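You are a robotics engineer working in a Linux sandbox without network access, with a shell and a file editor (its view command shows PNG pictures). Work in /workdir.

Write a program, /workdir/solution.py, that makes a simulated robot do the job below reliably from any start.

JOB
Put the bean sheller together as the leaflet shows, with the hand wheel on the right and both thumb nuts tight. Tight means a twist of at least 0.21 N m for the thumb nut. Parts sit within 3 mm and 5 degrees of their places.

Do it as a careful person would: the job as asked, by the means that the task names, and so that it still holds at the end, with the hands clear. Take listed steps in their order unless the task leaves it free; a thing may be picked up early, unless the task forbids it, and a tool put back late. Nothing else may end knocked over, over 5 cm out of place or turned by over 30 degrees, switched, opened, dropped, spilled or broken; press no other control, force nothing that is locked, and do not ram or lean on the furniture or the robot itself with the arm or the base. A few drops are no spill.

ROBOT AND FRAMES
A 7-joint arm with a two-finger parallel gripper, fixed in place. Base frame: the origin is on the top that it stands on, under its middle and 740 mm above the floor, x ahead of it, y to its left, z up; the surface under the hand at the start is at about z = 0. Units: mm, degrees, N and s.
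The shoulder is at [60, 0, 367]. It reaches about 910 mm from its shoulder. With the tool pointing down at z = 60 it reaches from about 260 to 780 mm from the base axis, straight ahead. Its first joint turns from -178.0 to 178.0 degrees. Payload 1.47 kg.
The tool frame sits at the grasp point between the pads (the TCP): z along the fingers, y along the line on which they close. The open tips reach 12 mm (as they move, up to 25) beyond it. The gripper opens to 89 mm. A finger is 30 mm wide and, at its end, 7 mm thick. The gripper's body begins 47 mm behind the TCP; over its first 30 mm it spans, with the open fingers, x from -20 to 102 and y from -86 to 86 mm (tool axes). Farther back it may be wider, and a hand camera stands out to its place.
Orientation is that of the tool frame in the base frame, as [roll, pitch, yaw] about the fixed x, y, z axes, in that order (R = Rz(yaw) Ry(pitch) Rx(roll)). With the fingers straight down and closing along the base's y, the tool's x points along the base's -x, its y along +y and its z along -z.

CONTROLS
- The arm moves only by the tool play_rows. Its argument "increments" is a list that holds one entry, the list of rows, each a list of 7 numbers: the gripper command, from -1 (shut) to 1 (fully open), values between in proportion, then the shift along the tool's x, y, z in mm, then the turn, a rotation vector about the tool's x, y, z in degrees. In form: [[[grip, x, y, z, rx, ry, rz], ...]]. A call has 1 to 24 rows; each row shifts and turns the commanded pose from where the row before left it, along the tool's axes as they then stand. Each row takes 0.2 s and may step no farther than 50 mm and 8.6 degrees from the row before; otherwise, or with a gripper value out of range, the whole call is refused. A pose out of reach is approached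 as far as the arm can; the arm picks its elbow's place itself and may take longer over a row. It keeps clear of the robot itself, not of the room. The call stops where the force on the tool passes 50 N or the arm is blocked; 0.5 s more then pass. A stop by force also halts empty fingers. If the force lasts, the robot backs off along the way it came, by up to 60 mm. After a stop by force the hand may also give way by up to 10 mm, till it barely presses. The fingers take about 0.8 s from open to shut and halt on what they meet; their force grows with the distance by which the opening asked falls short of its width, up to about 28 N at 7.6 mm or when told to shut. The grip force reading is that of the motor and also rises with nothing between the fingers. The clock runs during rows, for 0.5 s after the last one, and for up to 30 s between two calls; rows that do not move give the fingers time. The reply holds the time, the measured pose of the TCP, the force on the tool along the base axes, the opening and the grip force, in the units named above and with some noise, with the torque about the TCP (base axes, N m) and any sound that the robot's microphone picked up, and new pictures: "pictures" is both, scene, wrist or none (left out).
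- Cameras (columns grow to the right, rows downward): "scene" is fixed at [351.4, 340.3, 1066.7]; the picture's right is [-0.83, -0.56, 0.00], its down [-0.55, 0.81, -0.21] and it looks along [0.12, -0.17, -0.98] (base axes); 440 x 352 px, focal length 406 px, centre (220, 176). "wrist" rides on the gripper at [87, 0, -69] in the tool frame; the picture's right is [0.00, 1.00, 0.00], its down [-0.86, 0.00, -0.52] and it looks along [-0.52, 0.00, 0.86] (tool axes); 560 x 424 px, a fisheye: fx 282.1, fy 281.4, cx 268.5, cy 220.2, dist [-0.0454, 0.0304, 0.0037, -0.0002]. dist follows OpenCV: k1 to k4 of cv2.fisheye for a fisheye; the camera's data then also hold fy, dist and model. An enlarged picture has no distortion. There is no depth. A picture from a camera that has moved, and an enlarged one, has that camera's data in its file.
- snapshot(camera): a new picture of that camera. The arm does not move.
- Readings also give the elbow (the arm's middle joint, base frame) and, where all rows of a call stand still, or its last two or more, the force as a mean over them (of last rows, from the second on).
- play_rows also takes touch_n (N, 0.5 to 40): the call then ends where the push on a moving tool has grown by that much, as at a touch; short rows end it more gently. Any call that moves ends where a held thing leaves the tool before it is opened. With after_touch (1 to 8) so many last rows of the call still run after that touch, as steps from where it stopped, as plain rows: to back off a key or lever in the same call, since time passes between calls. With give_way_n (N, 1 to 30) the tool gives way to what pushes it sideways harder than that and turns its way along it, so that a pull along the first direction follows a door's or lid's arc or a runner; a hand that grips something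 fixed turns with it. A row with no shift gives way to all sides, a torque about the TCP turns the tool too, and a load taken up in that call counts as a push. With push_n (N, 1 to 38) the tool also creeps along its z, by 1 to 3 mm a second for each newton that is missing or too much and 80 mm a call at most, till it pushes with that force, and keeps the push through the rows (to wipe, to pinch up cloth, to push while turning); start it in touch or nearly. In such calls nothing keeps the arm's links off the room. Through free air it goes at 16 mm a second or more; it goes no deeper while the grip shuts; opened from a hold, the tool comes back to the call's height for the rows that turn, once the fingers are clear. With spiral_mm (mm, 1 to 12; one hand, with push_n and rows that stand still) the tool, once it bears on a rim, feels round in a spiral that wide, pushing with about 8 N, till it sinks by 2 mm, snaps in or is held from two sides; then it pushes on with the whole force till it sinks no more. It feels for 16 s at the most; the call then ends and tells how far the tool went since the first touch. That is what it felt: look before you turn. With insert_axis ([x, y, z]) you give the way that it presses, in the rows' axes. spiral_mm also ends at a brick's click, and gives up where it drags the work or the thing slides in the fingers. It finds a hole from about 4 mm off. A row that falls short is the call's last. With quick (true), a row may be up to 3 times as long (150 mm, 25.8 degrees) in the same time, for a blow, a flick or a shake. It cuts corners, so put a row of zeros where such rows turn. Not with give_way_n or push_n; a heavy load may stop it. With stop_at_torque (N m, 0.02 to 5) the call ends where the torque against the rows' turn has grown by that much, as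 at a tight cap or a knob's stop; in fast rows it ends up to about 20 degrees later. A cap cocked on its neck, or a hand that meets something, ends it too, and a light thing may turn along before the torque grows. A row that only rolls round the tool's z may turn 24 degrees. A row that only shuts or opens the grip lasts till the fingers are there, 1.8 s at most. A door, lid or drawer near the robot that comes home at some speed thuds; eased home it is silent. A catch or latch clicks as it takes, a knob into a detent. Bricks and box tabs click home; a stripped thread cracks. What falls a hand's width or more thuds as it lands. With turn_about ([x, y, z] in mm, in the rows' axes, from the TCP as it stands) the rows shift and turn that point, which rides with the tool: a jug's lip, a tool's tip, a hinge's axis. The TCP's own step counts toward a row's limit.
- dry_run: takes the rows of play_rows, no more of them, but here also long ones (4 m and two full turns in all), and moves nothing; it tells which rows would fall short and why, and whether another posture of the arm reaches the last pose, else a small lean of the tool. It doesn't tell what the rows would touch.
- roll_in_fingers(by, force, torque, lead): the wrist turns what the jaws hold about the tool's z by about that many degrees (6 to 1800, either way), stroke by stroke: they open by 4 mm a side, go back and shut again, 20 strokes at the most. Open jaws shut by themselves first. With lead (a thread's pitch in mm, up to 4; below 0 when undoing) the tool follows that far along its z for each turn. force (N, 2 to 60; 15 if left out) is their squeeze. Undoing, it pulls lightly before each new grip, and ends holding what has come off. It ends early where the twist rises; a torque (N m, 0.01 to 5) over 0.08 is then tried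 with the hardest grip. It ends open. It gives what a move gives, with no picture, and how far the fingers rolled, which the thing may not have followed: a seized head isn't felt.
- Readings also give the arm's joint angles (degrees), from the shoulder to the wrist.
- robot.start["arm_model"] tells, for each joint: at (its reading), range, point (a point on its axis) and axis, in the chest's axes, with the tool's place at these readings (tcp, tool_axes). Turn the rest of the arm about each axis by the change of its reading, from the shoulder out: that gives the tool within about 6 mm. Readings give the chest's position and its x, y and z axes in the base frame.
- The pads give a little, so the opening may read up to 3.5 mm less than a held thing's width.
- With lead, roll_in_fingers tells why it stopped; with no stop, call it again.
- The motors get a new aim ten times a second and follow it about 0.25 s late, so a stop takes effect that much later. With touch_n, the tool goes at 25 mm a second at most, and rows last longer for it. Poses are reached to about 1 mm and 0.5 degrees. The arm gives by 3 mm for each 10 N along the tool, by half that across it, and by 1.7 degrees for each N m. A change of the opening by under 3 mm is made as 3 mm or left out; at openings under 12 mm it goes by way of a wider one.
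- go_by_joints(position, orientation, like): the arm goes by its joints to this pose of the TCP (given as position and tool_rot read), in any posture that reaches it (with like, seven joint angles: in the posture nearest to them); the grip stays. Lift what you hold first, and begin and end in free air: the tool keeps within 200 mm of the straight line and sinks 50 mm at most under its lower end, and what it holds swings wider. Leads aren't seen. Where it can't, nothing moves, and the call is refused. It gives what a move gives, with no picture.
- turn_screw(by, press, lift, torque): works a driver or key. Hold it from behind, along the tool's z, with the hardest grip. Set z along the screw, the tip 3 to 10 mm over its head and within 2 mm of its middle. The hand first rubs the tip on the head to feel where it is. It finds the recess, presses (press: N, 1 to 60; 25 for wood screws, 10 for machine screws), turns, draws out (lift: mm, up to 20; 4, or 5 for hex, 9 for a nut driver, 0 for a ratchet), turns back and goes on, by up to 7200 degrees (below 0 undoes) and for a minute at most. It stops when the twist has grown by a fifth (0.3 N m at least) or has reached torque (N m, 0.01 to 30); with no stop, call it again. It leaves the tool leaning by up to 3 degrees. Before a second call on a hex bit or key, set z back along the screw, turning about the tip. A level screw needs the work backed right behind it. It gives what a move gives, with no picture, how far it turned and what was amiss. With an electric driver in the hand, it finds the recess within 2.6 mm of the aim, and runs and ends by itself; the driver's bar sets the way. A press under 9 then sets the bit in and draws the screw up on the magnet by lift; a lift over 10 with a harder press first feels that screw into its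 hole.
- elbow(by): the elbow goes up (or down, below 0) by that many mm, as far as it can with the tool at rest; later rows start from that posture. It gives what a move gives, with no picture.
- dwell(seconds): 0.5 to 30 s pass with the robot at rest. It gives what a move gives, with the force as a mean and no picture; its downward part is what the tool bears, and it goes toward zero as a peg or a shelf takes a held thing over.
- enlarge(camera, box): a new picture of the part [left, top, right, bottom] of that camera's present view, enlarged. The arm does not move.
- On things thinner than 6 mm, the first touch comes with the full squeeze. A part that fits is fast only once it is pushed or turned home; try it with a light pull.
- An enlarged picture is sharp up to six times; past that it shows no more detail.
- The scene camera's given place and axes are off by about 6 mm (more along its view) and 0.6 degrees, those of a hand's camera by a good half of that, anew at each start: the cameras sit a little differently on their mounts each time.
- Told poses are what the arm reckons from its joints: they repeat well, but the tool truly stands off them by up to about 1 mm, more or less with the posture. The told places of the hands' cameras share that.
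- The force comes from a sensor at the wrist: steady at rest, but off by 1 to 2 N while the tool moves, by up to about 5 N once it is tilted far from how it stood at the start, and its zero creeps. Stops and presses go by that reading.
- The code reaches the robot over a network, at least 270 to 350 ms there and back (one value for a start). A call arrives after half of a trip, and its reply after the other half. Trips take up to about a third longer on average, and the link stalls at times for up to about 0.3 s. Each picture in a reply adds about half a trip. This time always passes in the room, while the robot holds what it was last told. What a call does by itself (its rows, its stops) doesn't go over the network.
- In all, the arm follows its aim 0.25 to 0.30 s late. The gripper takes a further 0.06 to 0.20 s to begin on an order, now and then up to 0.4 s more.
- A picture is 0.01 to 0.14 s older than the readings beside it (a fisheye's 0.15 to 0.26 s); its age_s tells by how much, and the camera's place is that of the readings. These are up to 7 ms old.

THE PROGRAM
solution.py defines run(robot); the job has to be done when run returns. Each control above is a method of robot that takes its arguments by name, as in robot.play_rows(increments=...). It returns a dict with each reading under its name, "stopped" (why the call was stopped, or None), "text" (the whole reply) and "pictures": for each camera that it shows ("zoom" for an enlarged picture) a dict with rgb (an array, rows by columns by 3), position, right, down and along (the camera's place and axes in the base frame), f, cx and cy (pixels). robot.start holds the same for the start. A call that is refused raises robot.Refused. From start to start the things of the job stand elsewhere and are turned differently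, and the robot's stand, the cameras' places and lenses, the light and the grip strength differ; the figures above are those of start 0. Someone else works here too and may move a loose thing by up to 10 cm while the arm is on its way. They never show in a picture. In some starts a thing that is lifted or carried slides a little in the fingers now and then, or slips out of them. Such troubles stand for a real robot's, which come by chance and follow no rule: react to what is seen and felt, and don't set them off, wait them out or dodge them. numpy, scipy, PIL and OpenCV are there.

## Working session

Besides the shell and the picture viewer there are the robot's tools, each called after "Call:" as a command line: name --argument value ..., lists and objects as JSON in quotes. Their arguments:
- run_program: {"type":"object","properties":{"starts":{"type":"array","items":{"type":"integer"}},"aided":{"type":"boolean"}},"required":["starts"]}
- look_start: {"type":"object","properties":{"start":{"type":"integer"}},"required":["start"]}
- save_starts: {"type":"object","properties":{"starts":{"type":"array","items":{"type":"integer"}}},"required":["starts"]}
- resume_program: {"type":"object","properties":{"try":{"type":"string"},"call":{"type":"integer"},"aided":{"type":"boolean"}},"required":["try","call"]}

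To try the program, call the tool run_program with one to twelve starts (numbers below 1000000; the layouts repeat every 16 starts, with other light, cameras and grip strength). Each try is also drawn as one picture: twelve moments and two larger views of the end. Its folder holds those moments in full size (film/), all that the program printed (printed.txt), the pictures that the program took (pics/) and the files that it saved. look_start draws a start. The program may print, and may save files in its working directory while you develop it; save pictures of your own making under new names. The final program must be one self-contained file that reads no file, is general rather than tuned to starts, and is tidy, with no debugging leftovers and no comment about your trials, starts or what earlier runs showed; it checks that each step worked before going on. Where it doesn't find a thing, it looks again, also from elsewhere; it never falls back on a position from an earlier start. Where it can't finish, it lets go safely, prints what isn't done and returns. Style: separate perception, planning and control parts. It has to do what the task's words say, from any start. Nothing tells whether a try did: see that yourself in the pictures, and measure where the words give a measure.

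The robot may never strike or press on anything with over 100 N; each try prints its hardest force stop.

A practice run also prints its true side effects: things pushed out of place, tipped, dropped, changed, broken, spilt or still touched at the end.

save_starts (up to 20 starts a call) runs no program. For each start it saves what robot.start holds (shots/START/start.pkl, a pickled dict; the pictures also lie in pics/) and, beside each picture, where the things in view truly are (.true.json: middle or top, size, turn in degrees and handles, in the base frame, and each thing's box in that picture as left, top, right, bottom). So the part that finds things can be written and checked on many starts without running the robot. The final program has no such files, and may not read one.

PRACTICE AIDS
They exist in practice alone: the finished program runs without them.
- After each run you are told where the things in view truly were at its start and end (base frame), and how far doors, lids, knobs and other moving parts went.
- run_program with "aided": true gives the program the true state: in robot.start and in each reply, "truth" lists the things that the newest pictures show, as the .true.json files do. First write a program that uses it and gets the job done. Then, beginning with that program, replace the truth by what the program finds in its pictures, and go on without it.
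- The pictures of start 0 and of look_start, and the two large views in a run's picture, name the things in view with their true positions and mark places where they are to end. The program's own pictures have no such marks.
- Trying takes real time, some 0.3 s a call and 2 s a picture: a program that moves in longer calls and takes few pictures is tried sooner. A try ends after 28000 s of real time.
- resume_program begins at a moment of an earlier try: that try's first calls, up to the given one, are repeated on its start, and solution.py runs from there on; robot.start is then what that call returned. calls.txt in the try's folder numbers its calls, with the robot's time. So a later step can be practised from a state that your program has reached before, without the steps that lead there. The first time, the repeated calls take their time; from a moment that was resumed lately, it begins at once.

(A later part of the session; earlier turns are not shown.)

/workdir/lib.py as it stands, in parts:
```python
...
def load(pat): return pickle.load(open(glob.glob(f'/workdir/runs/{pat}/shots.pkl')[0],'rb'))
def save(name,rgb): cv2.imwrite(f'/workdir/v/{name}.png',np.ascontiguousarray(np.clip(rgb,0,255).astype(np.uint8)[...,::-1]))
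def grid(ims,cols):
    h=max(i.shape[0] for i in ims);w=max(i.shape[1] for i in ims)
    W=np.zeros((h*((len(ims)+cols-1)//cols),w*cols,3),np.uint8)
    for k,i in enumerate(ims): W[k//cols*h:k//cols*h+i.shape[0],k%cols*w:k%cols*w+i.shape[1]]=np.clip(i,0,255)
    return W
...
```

Call:
run_program --starts '[112,113,114,115,116,117,118,120,121,123,124,126]' --aided true

```text
start 112: the program ran to its end; ended at 998 s after 610 calls; force stops 0; side effects: none; picture: runs/026_start112/film.png
truly, at the start (base frame, mm): sheller frame middle [533.0, 58.0, 63.0], turned -47.0 degrees; roller bearing middle [695.0, 324.0, 14.0], turned 43.0 degrees; roller bearing middle [589.0, 334.0, 14.0], turned -30.0 degrees; roller bearing middle [429.0, 160.0, 14.0], turned 96.0 degrees; roller bearing middle [665.0, 284.0, 14.0], turned 123.0 degrees; drive roller middle [317.0, -58.0, 36.0], turned -162.0 degrees; pressure roller middle [347.0, -124.0, 36.0], turned -162.0 degrees; feed chute middle [572.0, 457.0, 37.0], turned 125.0 degrees; finger guard middle [822.0, 234.0, 18.0], turned -138.0 degrees; thumb nut middle [524.0, -281.0, 9.0], turned -11.0 degrees; thumb nut middle [483.0, -226.0, 9.0], turned -27.0 degrees; roller rest middle [335.0, -89.0, 20.0], turned -162.0 degrees; onion powder jar middle [175.0, -354.0, 41.0], turned -128.0 degrees; celery salt jar middle [119.0, -297.0, 41.0], turned -138.0 degrees; bouillon jar middle [120.0, -409.0, 41.0], turned -133.0 degrees; allspice jar middle [64.0, -352.0, 41.0], turned -137.0 degrees
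truly, at the end (base frame, mm): sheller frame middle [534.0, 58.0, 63.0], turned -47.0 degrees; roller bearing middle [500.0, 109.0, 86.0], turned -47.0 degrees; roller bearing middle [500.0, 109.0, 58.0], turned -47.0 degrees; drive roller middle [546.0, 60.0, 63.0], turned -47.0 degrees; feed chute middle [512.0, 38.0, 51.0], turned -47.0 degrees; finger guard middle [543.0, 66.0, 119.0], turned -47.0 degrees; thumb nut middle [596.0, 34.0, 122.0], turned -11.0 degrees; thumb nut middle [514.0, 122.0, 122.0], turned -152.0 degrees; sheller leaflet middle [703.0, -79.0, 133.0], turned -133.0 degrees; roller rest middle [336.0, -90.0, 20.0], turned -162.0 degrees
right upper bearing: the fingers can't reach it to press it
right thumb nut: the thumb nut slipped out of the fingers
The bean sheller is assembled and both thumb nuts are tight.

start 113: the program ran to its end; ended at 572 s after 378 calls; force stops 1, the hardest at 50 N; side effects: none; picture: runs/026_start113/film.png
truly, at the start (base frame, mm): sheller frame middle [316.0, 246.0, 63.0], turned -69.0 degrees; roller bearing middle [147.0, 248.0, 14.0], turned 61.0 degrees; roller bearing middle [328.0, 618.0, 14.0], turned -85.0 degrees; roller bearing middle [154.0, 94.0, 14.0], turned 48.0 degrees; roller bearing middle [192.0, 432.0, 14.0], turned -94.0 degrees; drive roller middle [266.0, -93.0, 36.0], turned -78.0 degrees; pressure roller middle [335.0, -70.0, 36.0], turned -78.0 degrees; feed chute middle [212.0, 584.0, 37.0], turned 102.0 degrees; finger guard middle [344.0, 484.0, 18.0], turned 31.0 degrees; thumb nut middle [323.0, 34.0, 9.0], turned -3.0 degrees; thumb nut middle [446.0, -121.0, 9.0], turned -17.0 degrees
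truly, at the end (base frame, mm): sheller frame middle [316.0, 246.0, 63.0], turned -69.0 degrees; roller bearing middle [304.0, 306.0, 99.0], turned 111.0 degrees; roller bearing middle [304.0, 306.0, 58.0], turned -69.0 degrees; roller bearing middle [154.0, 94.0, 14.0], turned 48.0 degrees; roller bearing middle [346.0, 194.0, 58.0], turned -69.0 degrees; drive roller middle [328.0, 243.0, 63.0], turned -69.0 degrees; pressure roller middle [335.0, -70.0, 36.0], turned -78.0 degrees; feed chute middle [212.0, 584.0, 37.0], turned 102.0 degrees; finger guard middle [344.0, 484.0, 18.0], turned 31.0 degrees; thumb nut middle [323.0, 34.0, 9.0], turned -3.0 degrees; thumb nut middle [446.0, -121.0, 9.0], turned -17.0 degrees; sheller leaflet middle [526.0, 169.0, 133.0], turned -90.0 degrees
left lower bearing: the bearing can't go in as it is held
left upper bearing: the fingers can't reach it to press it
left upper bearing: the fingers can't reach it to press it
left upper bearing: the fingers can't reach it to press it
left upper bearing: the fingers can't reach it to press it
Not done: left upper bearing, right upper bearing, pressure roller, chute, guard, left thumb nut, right thumb nut

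start 114: the program ran to its end; ended at 470 s after 328 calls; force stops 1, the hardest at 50 N; side effects: none; picture: runs/026_start114/film.png
truly, at the start (base frame, mm): sheller frame middle [279.0, 112.0, 63.0], turned -100.0 degrees; roller bearing middle [408.0, 93.0, 14.0], turned -55.0 degrees; roller bearing middle [395.0, 438.0, 14.0], turned -95.0 degrees; roller bearing middle [204.0, 363.0, 14.0], turned -37.0 degrees; roller bearing middle [409.0, 32.0, 14.0], turned -173.0 degrees; drive roller middle [190.0, -127.0, 36.0], turned -77.0 degrees; pressure roller middle [258.0, -103.0, 36.0], turned -77.0 degrees; feed chute middle [355.0, 346.0, 37.0], turned 125.0 degrees; thumb nut middle [426.0, -45.0, 9.0], turned 127.0 degrees; thumb nut middle [437.0, -231.0, 9.0], turned 154.0 degrees; roller rest middle [223.0, -111.0, 20.0], turned -77.0 degrees; sheller leaflet middle [567.0, 133.0, 133.0], turned -90.0 degrees; onion powder jar middle [374.0, -476.0, 41.0], turned -83.0 degrees
truly, at the end (base frame, mm): sheller frame middle [279.0, 112.0, 63.0], turned -100.0 degrees; roller bearing middle [299.0, 169.0, 86.0], turned -99.0 degrees; roller bearing middle [279.0, 51.0, 58.0], turned -99.0 degrees; roller bearing middle [279.0, 51.0, 91.0], turned -99.0 degrees; drive roller middle [287.0, 102.0, 63.0], turned -99.0 degrees; pressure roller middle [259.0, -102.0, 36.0], turned -77.0 degrees; feed chute middle [355.0, 346.0, 37.0], turned 125.0 degrees; finger guard middle [86.0, 397.0, 18.0], turned -38.0 degrees; thumb nut middle [426.0, -45.0, 9.0], turned 127.0 degrees; thumb nut middle [437.0, -231.0, 9.0], turned 154.0 degrees; sheller leaflet middle [567.0, 133.0, 133.0], turned -90.0 degrees
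right upper bearing: the fingers can't reach it to press it
right upper bearing: the fingers can't reach it to press it
right upper bearing: the fingers can't reach it to press it
right upper bearing: the fingers can't reach it to press it
Not done: right upper bearing, pressure roller, chute, guard, left thumb nut, right thumb nut

start 115: the program ran to its end; ended at 416 s after 269 calls; force stops 1, the hardest at 50 N; side effects: none; picture: runs/026_start115/film.png
truly, at the start (base frame, mm): sheller frame middle [289.0, -175.0, 63.0], turned -96.0 degrees; roller bearing middle [548.0, 129.0, 14.0], turned -4.0 degrees; roller bearing middle [401.0, 79.0, 14.0], turned -133.0 degrees; roller bearing middle [412.0, 235.0, 14.0], turned -138.0 degrees; roller bearing middle [424.0, 163.0, 14.0], turned -177.0 degrees; drive roller middle [183.0, -394.0, 36.0], turned -94.0 degrees; pressure roller middle [255.0, -391.0, 36.0], turned -94.0 degrees; feed chute middle [263.0, 148.0, 37.0], turned 51.0 degrees; finger guard middle [530.0, 258.0, 18.0], turned 53.0 degrees; thumb nut middle [413.0, -275.0, 9.0], turned -123.0 degrees; thumb nut middle [459.0, -442.0, 9.0], turned 2.0 degrees; sheller leaflet middle [576.0, -150.0, 133.0], turned -90.0 degrees
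truly, at the end (base frame, mm): sheller frame middle [289.0, -175.0, 63.0], turned -96.0 degrees; roller bearing middle [548.0, 129.0, 14.0], turned -4.0 degrees; roller bearing middle [306.0, -117.0, 58.0], turned -96.0 degrees; roller bearing middle [292.0, -236.0, 97.0], turned -96.0 degrees; roller bearing middle [424.0, 163.0, 14.0], turned -177.0 degrees; drive roller middle [183.0, -394.0, 36.0], turned -94.0 degrees; pressure roller middle [255.0, -391.0, 36.0], turned -94.0 degrees; feed chute middle [263.0, 148.0, 37.0], turned 51.0 degrees; finger guard middle [530.0, 258.0, 18.0], turned 53.0 degrees; thumb nut middle [413.0, -275.0, 9.0], turned -123.0 degrees; thumb nut middle [459.0, -442.0, 9.0], turned 2.0 degrees
right lower bearing: the fingers can't reach it to press it
right lower bearing: the fingers can't reach it to press it
right lower bearing: the fingers can't reach it to press it
right lower bearing: the fingers can't reach it to press it
Not done: right lower bearing, drive roller, left upper bearing, right upper bearing, pressure roller, chute, guard, left thumb nut, right thumb nut

start 116: the program ran to its end; ended at 37 s after 26 calls; force stops 0; side effects: none; picture: runs/026_start116/film.png
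truly, at the start (base frame, mm): sheller frame middle [507.0, 80.0, 63.0], turned -160.0 degrees; roller bearing middle [745.0, 120.0, 14.0], turned 107.0 degrees; roller bearing middle [636.0, 26.0, 14.0], turned -126.0 degrees; roller bearing middle [453.0, 200.0, 14.0], turned -29.0 degrees; roller bearing middle [543.0, 381.0, 14.0], turned -77.0 degrees; drive roller middle [251.0, 23.0, 22.0], turned 31.0 degrees; pressure roller middle [404.0, -124.0, 36.0], turned -138.0 degrees; feed chute middle [642.0, 297.0, 37.0], turned 175.0 degrees; finger guard middle [836.0, 271.0, 18.0], turned -62.0 degrees; thumb nut middle [535.0, -90.0, 9.0], turned -165.0 degrees; thumb nut middle [491.0, -218.0, 9.0], turned 114.0 degrees; roller rest middle [380.0, -97.0, 20.0], turned -138.0 degrees
truly, at the end (base frame, mm): sheller frame middle [507.0, 80.0, 63.0], turned -160.0 degrees; roller bearing middle [745.0, 120.0, 14.0], turned 107.0 degrees; roller bearing middle [636.0, 26.0, 14.0], turned -126.0 degrees; roller bearing middle [453.0, 200.0, 14.0], turned -29.0 degrees; roller bearing middle [543.0, 381.0, 14.0], turned -77.0 degrees; drive roller middle [251.0, 23.0, 22.0], turned 31.0 degrees; pressure roller middle [404.0, -124.0, 36.0], turned -138.0 degrees; feed chute middle [642.0, 297.0, 37.0], turned 175.0 degrees; finger guard middle [836.0, 271.0, 18.0], turned -62.0 degrees; thumb nut middle [535.0, -90.0, 9.0], turned -165.0 degrees; thumb nut middle [491.0, -218.0, 9.0], turned 114.0 degrees
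crash

start 117: the program ran to its end; ended at 480 s after 328 calls; force stops 0; side effects: none; picture: runs/026_start117/film.png
truly, at the start (base frame, mm): sheller frame middle [291.0, 4.0, 63.0], turned 41.0 degrees; roller bearing middle [461.0, 26.0, 14.0], turned 88.0 degrees; roller bearing middle [591.0, -17.0, 14.0], turned 82.0 degrees; roller bearing middle [640.0, 245.0, 14.0], turned 71.0 degrees; roller bearing middle [486.0, 114.0, 14.0], turned 5.0 degrees; drive roller middle [127.0, -178.0, 21.0], turned -119.0 degrees; pressure roller middle [252.0, -222.0, 36.0], turned -130.0 degrees; feed chute middle [543.0, 226.0, 37.0], turned 62.0 degrees; finger guard middle [788.0, 12.0, 18.0], turned 110.0 degrees; thumb nut middle [382.0, -184.0, 9.0], turned 52.0 degrees; thumb nut middle [367.0, -357.0, 9.0], turned 8.0 degrees; sheller leaflet middle [600.0, -215.0, 133.0], turned -137.0 degrees
truly, at the end (base frame, mm): sheller frame middle [291.0, 4.0, 63.0], turned 41.0 degrees; roller bearing middle [239.0, -27.0, 86.0], turned -139.0 degrees; roller bearing middle [330.0, 51.0, 91.0], turned -140.0 degrees; roller bearing middle [330.0, 51.0, 58.0], turned 41.0 degrees; drive roller middle [290.0, 17.0, 63.0], turned 41.0 degrees; pressure roller middle [252.0, -222.0, 36.0], turned -130.0 degrees; feed chute middle [543.0, 226.0, 37.0], turned 62.0 degrees; finger guard middle [788.0, 12.0, 18.0], turned 110.0 degrees; thumb nut middle [382.0, -184.0, 9.0], turned 52.0 degrees; thumb nut middle [367.0, -357.0, 9.0], turned 8.0 degrees
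right upper bearing: the fingers can't reach it to press it
right upper bearing: the fingers can't reach it to press it
right upper bearing: the fingers can't reach it to press it
right upper bearing: the fingers can't reach it to press it
Not done: right upper bearing, pressure roller, chute, guard, left thumb nut, right thumb nut

start 118: the program ran to its end; ended at 466 s after 315 calls; force stops 0; side effects: none; picture: runs/026_start118/film.png
truly, at the start (base frame, mm): sheller frame middle [289.0, -132.0, 63.0], turned 93.0 degrees; roller bearing middle [359.0, 305.0, 14.0], turned 40.0 degrees; roller bearing middle [396.0, 64.0, 14.0], turned -57.0 degrees; roller bearing middle [279.0, 25.0, 14.0], turned 108.0 degrees; roller bearing middle [200.0, 139.0, 14.0], turned -155.0 degrees; drive roller middle [185.0, -364.0, 36.0], turned -118.0 degrees; pressure roller middle [252.0, -391.0, 36.0], turned -118.0 degrees; feed chute middle [307.0, 211.0, 37.0], turned -5.0 degrees; finger guard middle [489.0, 257.0, 18.0], turned 73.0 degrees; thumb nut middle [398.0, -166.0, 9.0], turned 46.0 degrees; thumb nut middle [393.0, -417.0, 9.0], turned -147.0 degrees
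truly, at the end (base frame, mm): sheller frame middle [289.0, -132.0, 63.0], turned 93.0 degrees; roller bearing middle [282.0, -192.0, 86.0], turned 93.0 degrees; roller bearing middle [282.0, -193.0, 58.0], turned 94.0 degrees; roller bearing middle [275.0, -73.0, 58.0], turned 93.0 degrees; roller bearing middle [275.0, -73.0, 91.0], turned 93.0 degrees; drive roller middle [278.0, -125.0, 63.0], turned 93.0 degrees; pressure roller middle [252.0, -391.0, 36.0], turned -118.0 degrees; feed chute middle [307.0, 211.0, 37.0], turned -5.0 degrees; finger guard middle [489.0, 257.0, 18.0], turned 73.0 degrees; thumb nut middle [398.0, -166.0, 9.0], turned 46.0 degrees; thumb nut middle [393.0, -417.0, 9.0], turned -147.0 degrees; sheller leaflet middle [565.0, -175.0, 133.0], turned -89.0 degrees
right upper bearing: the fingers can't reach it to press it
right upper bearing: the fingers can't reach it to press it
right upper bearing: the fingers can't reach it to press it
Not done: right upper bearing, pressure roller, chute, guard, left thumb nut, right thumb nut

start 120: the program ran to its end; ended at 489 s after 326 calls; force stops 0; side effects: none; picture: runs/026_start120/film.png
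truly, at the start (base frame, mm): sheller frame middle [286.0, 217.0, 63.0], turned -6.0 degrees; roller bearing middle [408.0, 576.0, 14.0], turned 69.0 degrees; roller bearing middle [303.0, 613.0, 14.0], turned -179.0 degrees; roller bearing middle [440.0, 259.0, 14.0], turned -116.0 degrees; roller bearing middle [238.0, 453.0, 14.0], turned 98.0 degrees; drive roller middle [190.0, -13.0, 22.0], turned 94.0 degrees; pressure roller middle [314.0, -46.0, 36.0], turned -93.0 degrees; feed chute middle [268.0, 373.0, 37.0], turned -129.0 degrees; finger guard middle [417.0, 484.0, 18.0], turned -151.0 degrees; thumb nut middle [343.0, 95.0, 9.0], turned -128.0 degrees; thumb nut middle [464.0, -57.0, 9.0], turned -95.0 degrees; sheller leaflet middle [576.0, 200.0, 133.0], turned -90.0 degrees; roller rest middle [278.0, -45.0, 20.0], turned -93.0 degrees
truly, at the end (base frame, mm): sheller frame middle [286.0, 217.0, 63.0], turned -6.0 degrees; roller bearing middle [346.0, 221.0, 58.0], turned -6.0 degrees; roller bearing middle [227.0, 233.0, 86.0], turned -6.0 degrees; roller bearing middle [346.0, 221.0, 91.0], turned 175.0 degrees; drive roller middle [294.0, 227.0, 63.0], turned -6.0 degrees; pressure roller middle [314.0, -46.0, 36.0], turned -93.0 degrees; feed chute middle [268.0, 373.0, 37.0], turned -129.0 degrees; finger guard middle [417.0, 484.0, 18.0], turned -151.0 degrees; thumb nut middle [343.0, 95.0, 9.0], turned -128.0 degrees; thumb nut middle [464.0, -57.0, 9.0], turned -95.0 degrees; sheller leaflet middle [576.0, 200.0, 133.0], turned -90.0 degrees
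right upper bearing: the fingers can't reach it to press it
right upper bearing: the fingers can't reach it to press it
right upper bearing: the fingers can't reach it to press it
right upper bearing: the fingers can't reach it to press it
Not done: right upper bearing, pressure roller, chute, guard, left thumb nut, right thumb nut

start 121: the program ran to its end; ended at 302 s after 219 calls; force stops 0; side effects: none; picture: runs/026_start121/film.png
truly, at the start (base frame, mm): sheller frame middle [363.0, 138.0, 63.0], turned 171.0 degrees; roller bearing middle [508.0, -50.0, 14.0], turned 94.0 degrees; roller bearing middle [509.0, 25.0, 14.0], turned -134.0 degrees; roller bearing middle [581.0, 1.0, 14.0], turned 20.0 degrees; roller bearing middle [571.0, 118.0, 14.0], turned -168.0 degrees; drive roller middle [86.0, -246.0, 21.0], turned -144.0 degrees; pressure roller middle [211.0, -372.0, 36.0], turned -140.0 degrees; feed chute middle [480.0, 246.0, 37.0], turned 115.0 degrees; finger guard middle [674.0, 83.0, 18.0], turned 48.0 degrees; thumb nut middle [280.0, -237.0, 9.0], turned -39.0 degrees; thumb nut middle [359.0, -207.0, 9.0], turned -8.0 degrees; sheller leaflet middle [513.0, -301.0, 133.0], turned -135.0 degrees
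truly, at the end (base frame, mm): sheller frame middle [363.0, 138.0, 63.0], turned 171.0 degrees; roller bearing middle [421.0, 117.0, 105.0], turned 171.0 degrees; roller bearing middle [509.0, 25.0, 14.0], turned -134.0 degrees; roller bearing middle [581.0, 1.0, 14.0], turned 20.0 degrees; roller bearing middle [571.0, 118.0, 14.0], turned -168.0 degrees; drive roller middle [86.0, -246.0, 21.0], turned -144.0 degrees; pressure roller middle [211.0, -372.0, 36.0], turned -140.0 degrees; feed chute middle [480.0, 246.0, 37.0], turned 115.0 degrees; finger guard middle [674.0, 83.0, 18.0], turned 48.0 degrees; thumb nut middle [280.0, -237.0, 9.0], turned -39.0 degrees; thumb nut middle [359.0, -207.0, 9.0], turned -8.0 degrees
left lower bearing: the fingers can't reach it to press it
left lower bearing: the fingers can't reach it to press it
left lower bearing: the fingers can't reach it to press it
left lower bearing: the fingers can't reach it to press it
Not done: left lower bearing, right lower bearing, drive roller, left upper bearing, right upper bearing, pressure roller, chute, guard, left thumb nut, right thumb nut

start 123: the program ran to its end; ended at 312 s after 215 calls; force stops 0; side effects: none; picture: runs/026_start123/film.png
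truly, at the start (base frame, mm): sheller frame middle [316.0, -117.0, 63.0], turned -142.0 degrees; roller bearing middle [620.0, 33.0, 14.0], turned -177.0 degrees; roller bearing middle [246.0, -9.0, 14.0], turned 15.0 degrees; roller bearing middle [238.0, 127.0, 14.0], turned -165.0 degrees; roller bearing middle [518.0, -37.0, 14.0], turned -159.0 degrees; drive roller middle [90.0, -204.0, 36.0], turned -124.0 degrees; pressure roller middle [154.0, -237.0, 36.0], turned -124.0 degrees; feed chute middle [474.0, 123.0, 37.0], turned 115.0 degrees; finger guard middle [698.0, 117.0, 18.0], turned -129.0 degrees; thumb nut middle [176.0, -360.0, 9.0], turned 177.0 degrees; thumb nut middle [135.0, -426.0, 9.0], turned -176.0 degrees; sheller leaflet middle [530.0, -292.0, 133.0], turned -135.0 degrees; roller rest middle [124.0, -217.0, 20.0], turned -124.0 degrees
truly, at the end (base frame, mm): sheller frame middle [315.0, -115.0, 63.0], turned -141.0 degrees; roller bearing middle [620.0, 33.0, 14.0], turned -177.0 degrees; roller bearing middle [246.0, -9.0, 14.0], turned 15.0 degrees; roller bearing middle [238.0, 127.0, 14.0], turned -165.0 degrees; roller bearing middle [367.0, -85.0, 103.0], turned -142.0 degrees; drive roller middle [90.0, -204.0, 36.0], turned -124.0 degrees; pressure roller middle [154.0, -237.0, 36.0], turned -124.0 degrees; feed chute middle [474.0, 123.0, 37.0], turned 115.0 degrees; finger guard middle [698.0, 117.0, 18.0], turned -129.0 degrees; thumb nut middle [176.0, -360.0, 9.0], turned 177.0 degrees; thumb nut middle [135.0, -426.0, 9.0], turned -176.0 degrees; sheller leaflet middle [530.0, -292.0, 133.0], turned -135.0 degrees
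left lower bearing: the fingers can't reach it to press it
left lower bearing: the fingers can't reach it to press it
left lower bearing: the fingers can't reach it to press it
left lower bearing: the fingers can't reach it to press it
Not done: left lower bearing, right lower bearing, drive roller, left upper bearing, right upper bearing, pressure roller, chute, guard, left thumb nut, right thumb nut

start 124: the program ran to its end; ended at 615 s after 402 calls; force stops 0; side effects: none; picture: runs/026_start124/film.png
truly, at the start (base frame, mm): sheller frame middle [287.0, 116.0, 63.0], turned -102.0 degrees; roller bearing middle [200.0, 449.0, 14.0], turned 9.0 degrees; roller bearing middle [425.0, 145.0, 14.0], turned -71.0 degrees; roller bearing middle [415.0, 65.0, 14.0], turned -150.0 degrees; drive roller middle [274.0, -101.0, 36.0], turned -99.0 degrees; pressure roller middle [347.0, -104.0, 36.0], turned -99.0 degrees; feed chute middle [256.0, 608.0, 37.0], turned 162.0 degrees; finger guard middle [290.0, 316.0, 18.0], turned -75.0 degrees; thumb nut middle [435.0, -30.0, 9.0], turned 56.0 degrees; thumb nut middle [561.0, -110.0, 9.0], turned -62.0 degrees; roller rest middle [311.0, -99.0, 20.0], turned -99.0 degrees; sheller leaflet middle [583.0, 155.0, 133.0], turned -91.0 degrees; onion powder jar middle [374.0, -426.0, 41.0], turned -83.0 degrees; celery salt jar middle [294.0, -426.0, 41.0], turned -93.0 degrees; bouillon jar middle [374.0, -504.0, 41.0], turned -88.0 degrees
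truly, at the end (base frame, mm): sheller frame middle [287.0, 116.0, 63.0], turned -102.0 degrees; roller bearing middle [284.0, 56.0, 58.0], turned -102.0 degrees; roller bearing middle [284.0, 57.0, 111.0], turned 78.0 degrees; roller bearing middle [310.0, 173.0, 86.0], turned -102.0 degrees; drive roller middle [296.0, 106.0, 63.0], turned -103.0 degrees; pressure roller middle [347.0, -104.0, 36.0], turned -99.0 degrees; feed chute middle [256.0, 608.0, 37.0], turned 162.0 degrees; finger guard middle [290.0, 316.0, 18.0], turned -75.0 degrees; thumb nut middle [435.0, -30.0, 9.0], turned 56.0 degrees; thumb nut middle [561.0, -110.0, 9.0], turned -62.0 degrees; sheller leaflet middle [583.0, 155.0, 133.0], turned -91.0 degrees
left upper bearing: the fingers missed the bearing
right upper bearing: the fingers can't reach it to press it
right upper bearing: the fingers can't reach it to press it
right upper bearing: the fingers can't reach it to press it
right upper bearing: the fingers can't reach it to press it
Not done: right upper bearing, pressure roller, chute, guard, left thumb nut, right thumb nut

start 126: the program ran to its end; ended at 309 s after 212 calls; force stops 0; side effects: none; picture: runs/026_start126/film.png
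truly, at the start (base frame, mm): sheller frame middle [322.0, 250.0, 63.0], turned -90.0 degrees; roller bearing middle [296.0, 404.0, 14.0], turned 49.0 degrees; roller bearing middle [437.0, 254.0, 14.0], turned 126.0 degrees; roller bearing middle [351.0, 115.0, 14.0], turned -163.0 degrees; roller bearing middle [208.0, 350.0, 14.0], turned -147.0 degrees; drive roller middle [320.0, -13.0, 36.0], turned -117.0 degrees; pressure roller middle [388.0, -38.0, 36.0], turned -117.0 degrees; feed chute middle [403.0, 409.0, 37.0], turned -7.0 degrees; finger guard middle [421.0, 654.0, 18.0], turned 70.0 degrees; thumb nut middle [443.0, 197.0, 9.0], turned 114.0 degrees; thumb nut middle [428.0, 106.0, 9.0], turned 148.0 degrees; sheller leaflet middle [576.0, 250.0, 133.0], turned -90.0 degrees; roller rest middle [355.0, -22.0, 20.0], turned -117.0 degrees
truly, at the end (base frame, mm): sheller frame middle [322.0, 250.0, 63.0], turned -90.0 degrees; roller bearing middle [332.0, 311.0, 110.0], turned -90.0 degrees; roller bearing middle [437.0, 254.0, 14.0], turned 126.0 degrees; roller bearing middle [351.0, 115.0, 14.0], turned -163.0 degrees; roller bearing middle [208.0, 350.0, 14.0], turned -147.0 degrees; drive roller middle [320.0, -13.0, 36.0], turned -117.0 degrees; pressure roller middle [388.0, -38.0, 36.0], turned -117.0 degrees; feed chute middle [403.0, 409.0, 37.0], turned -7.0 degrees; finger guard middle [421.0, 654.0, 18.0], turned 70.0 degrees; thumb nut middle [443.0, 197.0, 9.0], turned 114.0 degrees; thumb nut middle [428.0, 106.0, 9.0], turned 148.0 degrees; sheller leaflet middle [576.0, 250.0, 133.0], turned -90.0 degrees
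left lower bearing: the fingers can't reach it to press it
left lower bearing: the fingers can't reach it to press it
left lower bearing: the fingers can't reach it to press it
left lower bearing: the fingers can't reach it to press it
Not done: left lower bearing, right lower bearing, drive roller, left upper bearing, right upper bearing, pressure roller, chute, guard, left thumb nut, right thumb nut
```

```bash
cd /workdir; tail -12 runs/026_start116/log.txt | cut -c1-200; echo; for n in 112 113 114 115 117 118 120 121 123 124 126; do echo == $n; grep -E " (align|lower|push_down|inspect|press_home|TROUBLE in (pick|build|meas))|STOP|MOVED|ODD" runs/026_start$n/log.txt | grep -v "^.*SEAT" | head -${N:-10} | cut -c1-150 | grep -E "lower|push_down|inspect|STOP|MOVED|ODD" | sed 's/  */ /g'; done
```

```text
  File "solution.py", line 1679, in f
    try: r=inner(s,*a,**k)
           ~~~~~^^^^^^^^^^
  File "solution.py", line 1432, in take_stock
    self.scout.survey()
    ~~~~~~~~~~~~~~~~~^^
  File "solution.py", line 1747, in survey
    L=w.of_kind(LEAFLET)[0].place
      ~~~~~~~~~~~~~~~~~~^^^
IndexError: list index out of range

#26 p7 END 35.9 cpu 1

== 112
#79 p14 push_down 1.3 [-3. -0. 44.] 18.7
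#80 p14 lower True [ 0.1 0.5 -3.6 0.2 -0. 0.1] [ 2. 0. -1.] [ 14. 25. 0. 132. 0. 23. -29.]
#85 p16 inspect -0.3 0.87 [(58.0, 0)]
#130 p20 push_down 0.9 [-3. -0. 44.] 18.7
#131 p20 lower True [-0. 1.2 -4.1 0.3 -0.1 -0. ] [3. 1. 0.] [ 5. 33. -2. 117. 3. 30. 137.]
#136 p22 inspect 0.3 0.91 [(58.0, 0)]
#158 p26 lower True [-0.3 -0.1 0.7 -0. -0.1 0.1] [ 0. 0. -0.] [ 4. 30. 2. 122. -2. 28. -126.]
== 113
#126 p27 push_down -0.1 [-2. -2. 32.] 18.9
#127 p27 lower True [ 0.2 -0.2 -5. 0.4 0.3 -0. ] [-0. 0. 2.] [ 59. 17. -7. 145. 6. 17. 26.]
#132 p29 inspect -0.6 0.88 [(58.0, 1)]
#171 p33 STOP play_rows stopped in row 4: the force on the tool passed its limit at 50 N (the readings are from after the stop); the c [-1.4, -0.4,
#171 p33 push_down -0.1 [-2. -0. 2.] 18.9
#172 p33 lower True [ 0.1 -0.7 -5.1 0.8 0.4 0.1] [-1. -0. 1.] [ 35. 12. -1. 155. 1. 12. 13.]
#177 p35 inspect -0.9 0.87 [(58.0, 0)]
== 114
#76 p14 push_down 0.5 [-3. -2. 45.] 18.8
#77 p14 lower True [ 0.6 0. -4.4 0.2 -0. -0.1] [-0. 0. 1.] [ 34. 6. 1. 165. 0. 9. 44.]
#82 p16 inspect -0.3 0.9 [(58.0, 0)]
#123 p20 push_down 0.3 [-3. -2. 38.] 18.8
#124 p20 lower True [ 0.6 -0.3 -1.6 0.4 0.2 0.1] [-0. -0. 1.] [ 13. -0. -1. 169. 10. 20. 12.]
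#129 p22 inspect -0.3 0.88 [(58.0, 1)]
#151 p27 lower True [ 0.1 0.3 2.1 0.1 0.2 -0.2] [ 0. -1. 0.] [ 19. -5. 3. 174. 0. 10. -58.]
== 115
#76 p14 STOP play_rows stopped in row 8: the force on the tool passed its limit at 50 N (the readings are from after the stop); the c [0.4, 0.1, 0.
#76 p14 push_down 1.5 [-0. -0. 1.] 18.7
#77 p14 lower True [ 0.2 -0.4 -3.5 0.6 0. 0.1] [0. 0. 1.] [-24. 4. -1. 169. 0. 7. -19.]
#82 p16 inspect -0.4 0.9 [(58.0, 0)]
#112 p20 push_down 53.8 [-4. 3. 45.] 19.2
#113 p20 lower False [ 1.1 0.3 48.7 -0.1 0.2 -0.3] [1. 0. 2.] [-48. -2. 3. 157. 1. 24. -40.]
#129 p21 push_down 40.5 [-1. 3. 43.] 19.2
== 117
#76 p14 push_down -1.2 [-1. 1. 31.] 18.8
#77 p14 lower True [ 0.3 0.4 -6.2 0.1 -0.2 -0. ] [1. 0. 1.] [-15. 1. -1. 170. 24. 28. 10.]
#82 p16 inspect 0.2 0.83 [(58.0, 0)]
#122 p20 push_down 1.6 [-2. -2. 43.] 18.8
#123 p20 lower True [ 0.1 -0.1 -3.4 -0. -0. 0.1] [-0. 0. 1.] [ 12. 4. -1. 168. -2. 8. -119.]
#128 p22 inspect 0.4 0.87 [(58.0, 0)]
#151 p26 lower True [-0.3 -0. 0.6 -0. 0.1 0.1] [ 0. -0. -0.] [ -0. -2. 5. 170. -16. 21. -20.]
== 118
#79 p14 push_down 1.1 [-2. 4. 48.] 18.7
#80 p14 lower True [ 0.3 -0.4 -4. -0.4 0.1 0.2] [-0. -0. 1.] [-41. 6. 0. 165. 1. 8. 135.]
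#85 p16 inspect -0.5 0.89 [(58.0, 0)]
#125 p20 push_down -1.0 [ 0. 2. 30.] 18.7
#126 p20 lower True [ 0.4 1.7 -5.9 -0.3 -0. 0.2] [ 1. -1. -2.] [-18. 1. 0. 169. -10. 20. -12.]
#131 p22 inspect -0.4 0.86 [(58.0, 0)]
#154 p26 lower True [-0.4 -0.1 1.6 -0.1 -0.2 -0.2] [-0. -0. 0.] [-18. 8. -4. 157. -14. 34. 77.]
== 120
#76 p14 push_down -2.0 [-1. -2. 31.] 18.7
#77 p14 lower True [-0.2 -0.3 -7. 0.4 -0. -0.1] [0. 1. 1.] [ 52. 5. 3. 165. 1. 10. -31.]
#82 p16 inspect -1.2 0.83 [(58.0, 1)]
#123 p20 push_down -0.0 [-2. -2. 31.] 18.7
#124 p20 lower True [-0.1 -0.4 -5. 0.4 -0.1 -0.4] [0. 1. 1.] [ 37. 14. 1. 151. 0. 15. -47.]
#129 p22 inspect -0.7 0.84 [(58.0, 1)]
#153 p26 lower True [-0.5 -0.4 1.1 -0.2 0.1 -0.1] [ 0. -0. -0.] [ 44. 10. -1. 157. 1. 13. 48.]
== 121
#63 p14 push_down 53.5 [-3. -1. 42.] 19.0
#64 p14 lower False [-1.3 0.7 48.5 0.1 0.2 -0. ] [ 2. 0. -2.] [ 4. 6. 14. 148. -4. 26. -60.]
#80 p15 push_down 44.5 [-4. -0. 44.] 18.7
#81 p15 lower True [-0. 3.3 41.1 -0.1 0.1 -0. ] [2. 1. 1.] [ 1. 6. 16. 152. 19. 19. -82.]
#86 p17 inspect 47.1 0.81 []
#112 p25 ODD {'name': 'roller bearing', 'centre': [421.0, 117.0, 105.0], 'size': [19.0, 34.0, 28.0], 'yaw': 171.0, 'tilt': 8, 'foot_top_z': [88.0, 121
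#129 p33 inspect 45.2 0.84 []
== 123
#64 p14 push_down 53.7 [-4. 2. 45.] 19.1
#65 p14 lower False [-0.7 0.3 48.7 0.1 -0. 0. ] [ 0. -1. 1.] [-12. -3. -4. 160. 1. 24. 35.]
#77 p15 push_down 53.1 [-7. 3. 43.] 19.1
#79 p15 lower True [ 0.6 -1.9 42.8 -0.3 -0.3 0.1] [ 2. 0. -12.] [-12. -3. -4. 161. 0. 21. 35.]
#84 p17 inspect 45.6 0.83 []
#110 p25 ODD {'name': 'roller bearing', 'centre': [367.0, -85.0, 103.0], 'size': [19.0, 34.0, 28.0], 'yaw': -142.0, 'tilt': 1, 'foot_top_z': [89.0, 11
#127 p33 inspect 45.1 0.84 []
== 124
#76 p14 push_down 0.2 [-2. -3. 44.] 18.9
#77 p14 lower True [ 0.2 -0.6 -4.8 0.3 0.1 0.1] [0. 0. 1.] [ 33. 7. 2. 162. -2. 10. 48.]
#82 p16 inspect -0.4 0.91 [(58.0, 0)]
#123 p20 push_down 0.5 [-5. 8. 47.] 18.9
#124 p20 lower True [-0.2 -1. -4.5 0.1 -0. 0.2] [-0. -1. 3.] [ 13. -2. 0. 176. -1. 5. 27.]
#129 p22 inspect -0.3 0.91 [(58.0, 0)]
#150 p26 lower True [-0.1 -0. 1.6 0.2 0.1 -0.2] [ 0. -0. 0.] [ 24. 1. -2. 172. -4. 8. -52.]
== 126
#74 p14 push_down -1.3 [-1. -0. 22.] 17.3
#75 p14 lower True [-0.5 -1.8 -6.4 0.2 -0. -0.1] [-0. 1. -0.] [ 55. 20. -5. 141. 6. 19. 44.]
#80 p16 inspect 51.2 0.78 []
#108 p24 ODD {'name': 'roller bearing', 'centre': [332.0, 311.0, 110.0], 'size': [19.0, 34.0, 28.0], 'yaw': -90.0, 'tilt': 6, 'foot_top_z': [94.0, 126
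#124 p32 inspect 49.6 0.9 []
#151 p40 ODD {'name': 'roller bearing', 'centre': [332.0, 311.0, 110.0], 'size': [19.0, 34.0, 28.0], 'yaw': -90.0, 'tilt': 6, 'foot_top_z': [94.0, 126
#167 p48 inspect 49.7 0.89 []
```

```bash
cd /workdir && f(){ echo == $1; sed -n "$2" runs/026_start$1/log.txt | cut -c1-${3:-170} | sed 's/  */ /g;s/\[ /[/g'; }; f 121 '3,15p'; f 123 '3,15p'; f 126 '3,12p'; grep -n "SEAT" runs/026_start115/log.txt; f 115 '14,27p'
```

```text
== 121
#39 p11 measure bearing [0.7 0. -0.2 -0.1 0. -0.6] [0.76]
#45 p11 pick [508. -49. 14.] tilt 0 cost 0.0 w 19.1 19.0 [-6. 10. 0. 132. 0. 38. -10.]
#48 p12 measure_load [0.5 -0.6 -1.1 0.2 -0.1 0.6] [0.84]
#49 p13 measure frame [0.2 -1. 0.6 0. 0. -0.1] [0.75]
#53 p14 align [0.2 -0.1 0.1 0.2 -0. 0.1] [-0.3 -0.9 0.6 -0. 0. 0. ] [0.81, 0.88]
#63 p14 push_down 53.5 [-3. -1. 42.] 19.0
#64 p14 lower False [-1.3 0.7 48.5 0.1 0.2 -0. ] [2. 0. -2.] [4. 6. 14. 148. -4. 26. -60.]
#68 p15 align [-3.7 -0.2 0.2 1. -8.6 -0.5] [0. -0.1 0.2 -0. 0. 0. ] [0.55, 0.85]
#80 p15 push_down 44.5 [-4. -0. 44.] 18.7
#81 p15 lower True [-0. 3.3 41.1 -0.1 0.1 -0. ] [2. 1. 1.] [1. 6. 16. 152. 19. 19. -82.]
#85 p16 measure frame [0.2 1.3 -0.2 0.1 -0. -0. ] [0.76]
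#86 p17 inspect 47.1 0.81 []
#86 p17 TROUBLE in press_home the fingers can't reach it to press it
== 123
#40 p11 measure bearing [0.8 0.4 0.1 0. -0. 0.3] [0.87]
#46 p11 pick [517. -38. 14.] tilt 0 cost 0.1 w 19.1 18.8 [-5. 11. -0. 130. 0. 39. 64.]
#49 p12 measure_load [0.6 0.3 -0.6 -0.2 0.3 -0.2] [0.84]
#50 p13 measure frame [0.1 0.1 0.5 0.1 0.1 0.1] [0.72]
#54 p14 align [-0.2 0.2 -0.1 -0.4 0. -0. ] [-0.1 -0. 0.2 -0. 0. 0. ] [0.82, 0.69]
#64 p14 push_down 53.7 [-4. 2. 45.] 19.1
#65 p14 lower False [-0.7 0.3 48.7 0.1 -0. 0. ] [0. -1. 1.] [-12. -3. -4. 160. 1. 24. 35.]
#69 p15 align [0.7 0. -0.8 -0.5 -1. 0.3] [-0.1 0.1 0.2 -0. 0. 0. ] [0.51, 0.71]
#77 p15 push_down 53.1 [-7. 3. 43.] 19.1
#79 p15 lower True [0.6 -1.9 42.8 -0.3 -0.3 0.1] [2. 0. -12.] [-12. -3. -4. 161. 0. 21. 35.]
#83 p16 measure frame [-0.4 -1.5 -0.1 0.1 0. 1.1] [0.68]
#84 p17 inspect 45.6 0.83 []
#84 p17 TROUBLE in press_home the fingers can't reach it to press it
== 126
#39 p11 measure bearing [0.4 0.6 -0.1 -0. 0. 0.4] [0.82]
#45 p11 pick [296. 405. 14.] tilt 0 cost 0.1 w 19.1 18.9 [60. 12. -0. 128. 0. 39. -79.]
#48 p12 measure_load [-2.2 -0.3 -0.6 -0.4 -0.1 0.1] [0.85]
#49 p13 measure frame [0.3 -0.2 0.3 -0.1 0.1 0.2] [0.7]
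#53 p14 align [0. 0.2 0.3 -0.1 0.1 0. ] [-0. 0.3 0.4 -0. 0. -0. ] [0.83, 0.71]
#74 p14 push_down -1.3 [-1. -0. 22.] 17.3
#75 p14 lower True [-0.5 -1.8 -6.4 0.2 -0. -0.1] [-0. 1. -0.] [55. 20. -5. 141. 6. 19. 44.]
#79 p15 measure frame [0.1 -0.4 -0.1 -0. 0. 0. ] [0.67]
#80 p16 inspect 51.2 0.78 []
#80 p16 TROUBLE in press_home the fingers can't reach it to press it
1:#0 p-1 SEAT left lower bearing 0.0
13:#82 p16 SEAT right lower bearing 130.7
== 115
#87 p17 measure bearing [-0.3 0.5 -0. -0. 0. -0.4] [0.86]
#93 p17 pick [413. 235. 14.] tilt 0 cost 0.1 w 19.1 18.7 [34. 5. 0. 138. 0. 37. 82.]
#97 p18 measure_load [-0.1 0.1 -1. -0.1 -0.2 0.6] [0.88]
#98 p19 measure frame [-0.9 0.5 -0.2 0. -0.1 -0.1] [0.73]
#102 p20 align [0.2 -0.2 0.1 0.2 -0.1 0.1] [0.2 -0. 0.2 0. -0. 0.1] [0.87, 0.7]
#112 p20 push_down 53.8 [-4. 3. 45.] 19.2
#113 p20 lower False [1.1 0.3 48.7 -0.1 0.2 -0.3] [1. 0. 2.] [-48. -2. 3. 157. 1. 24. -40.]
#117 p21 align [-1.5 0.1 -0.7 0.3 -3.3 -0.7] [-0.1 0.2 0.1 0. -0. 0. ] [0.59, 0.71]
#129 p21 push_down 40.5 [-1. 3. 43.] 19.2
#130 p21 lower True [-0.1 -0.8 35.3 0.2 -0.6 0.2] [0. -3. 0.] [-47. 0. 1. 161. 6. 16. -45.]
#134 p22 measure frame [-0.2 -0.1 -0.2 -0. -0. -0. ] [0.72]
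#135 p23 inspect 39.3 0.81 []
#135 p23 TROUBLE in press_home the fingers can't reach it to press it
#161 p31 ODD {'name': 'roller bearing', 'centre': [292.0, -236.0, 97.0], 'size': [19.0, 34.0, 28.0], 'yaw': -96.0, 'tilt': 3, 'foot_top_z': [82.0, 112.0]}
```

```bash
cd /workdir && python3 - <<'EOF'
exec(open('lib.py').read())
ims=[]
for n,ks in ((121,(14,15,17)),(123,(14,15,17)),(126,(14,16,25))):
    S=load(f'026_start{n}')
    for k in ks:
        im=S[k]['rgb'];s=420/max(im.shape[:2]);ims.append(cv2.resize((255*(im/255)**.7).astype(np.uint8),None,fx=s,fy=s,interpolation=cv2.INTER_AREA))
save('a',grid(ims,3))
EOF
```

```text
(no output)
```

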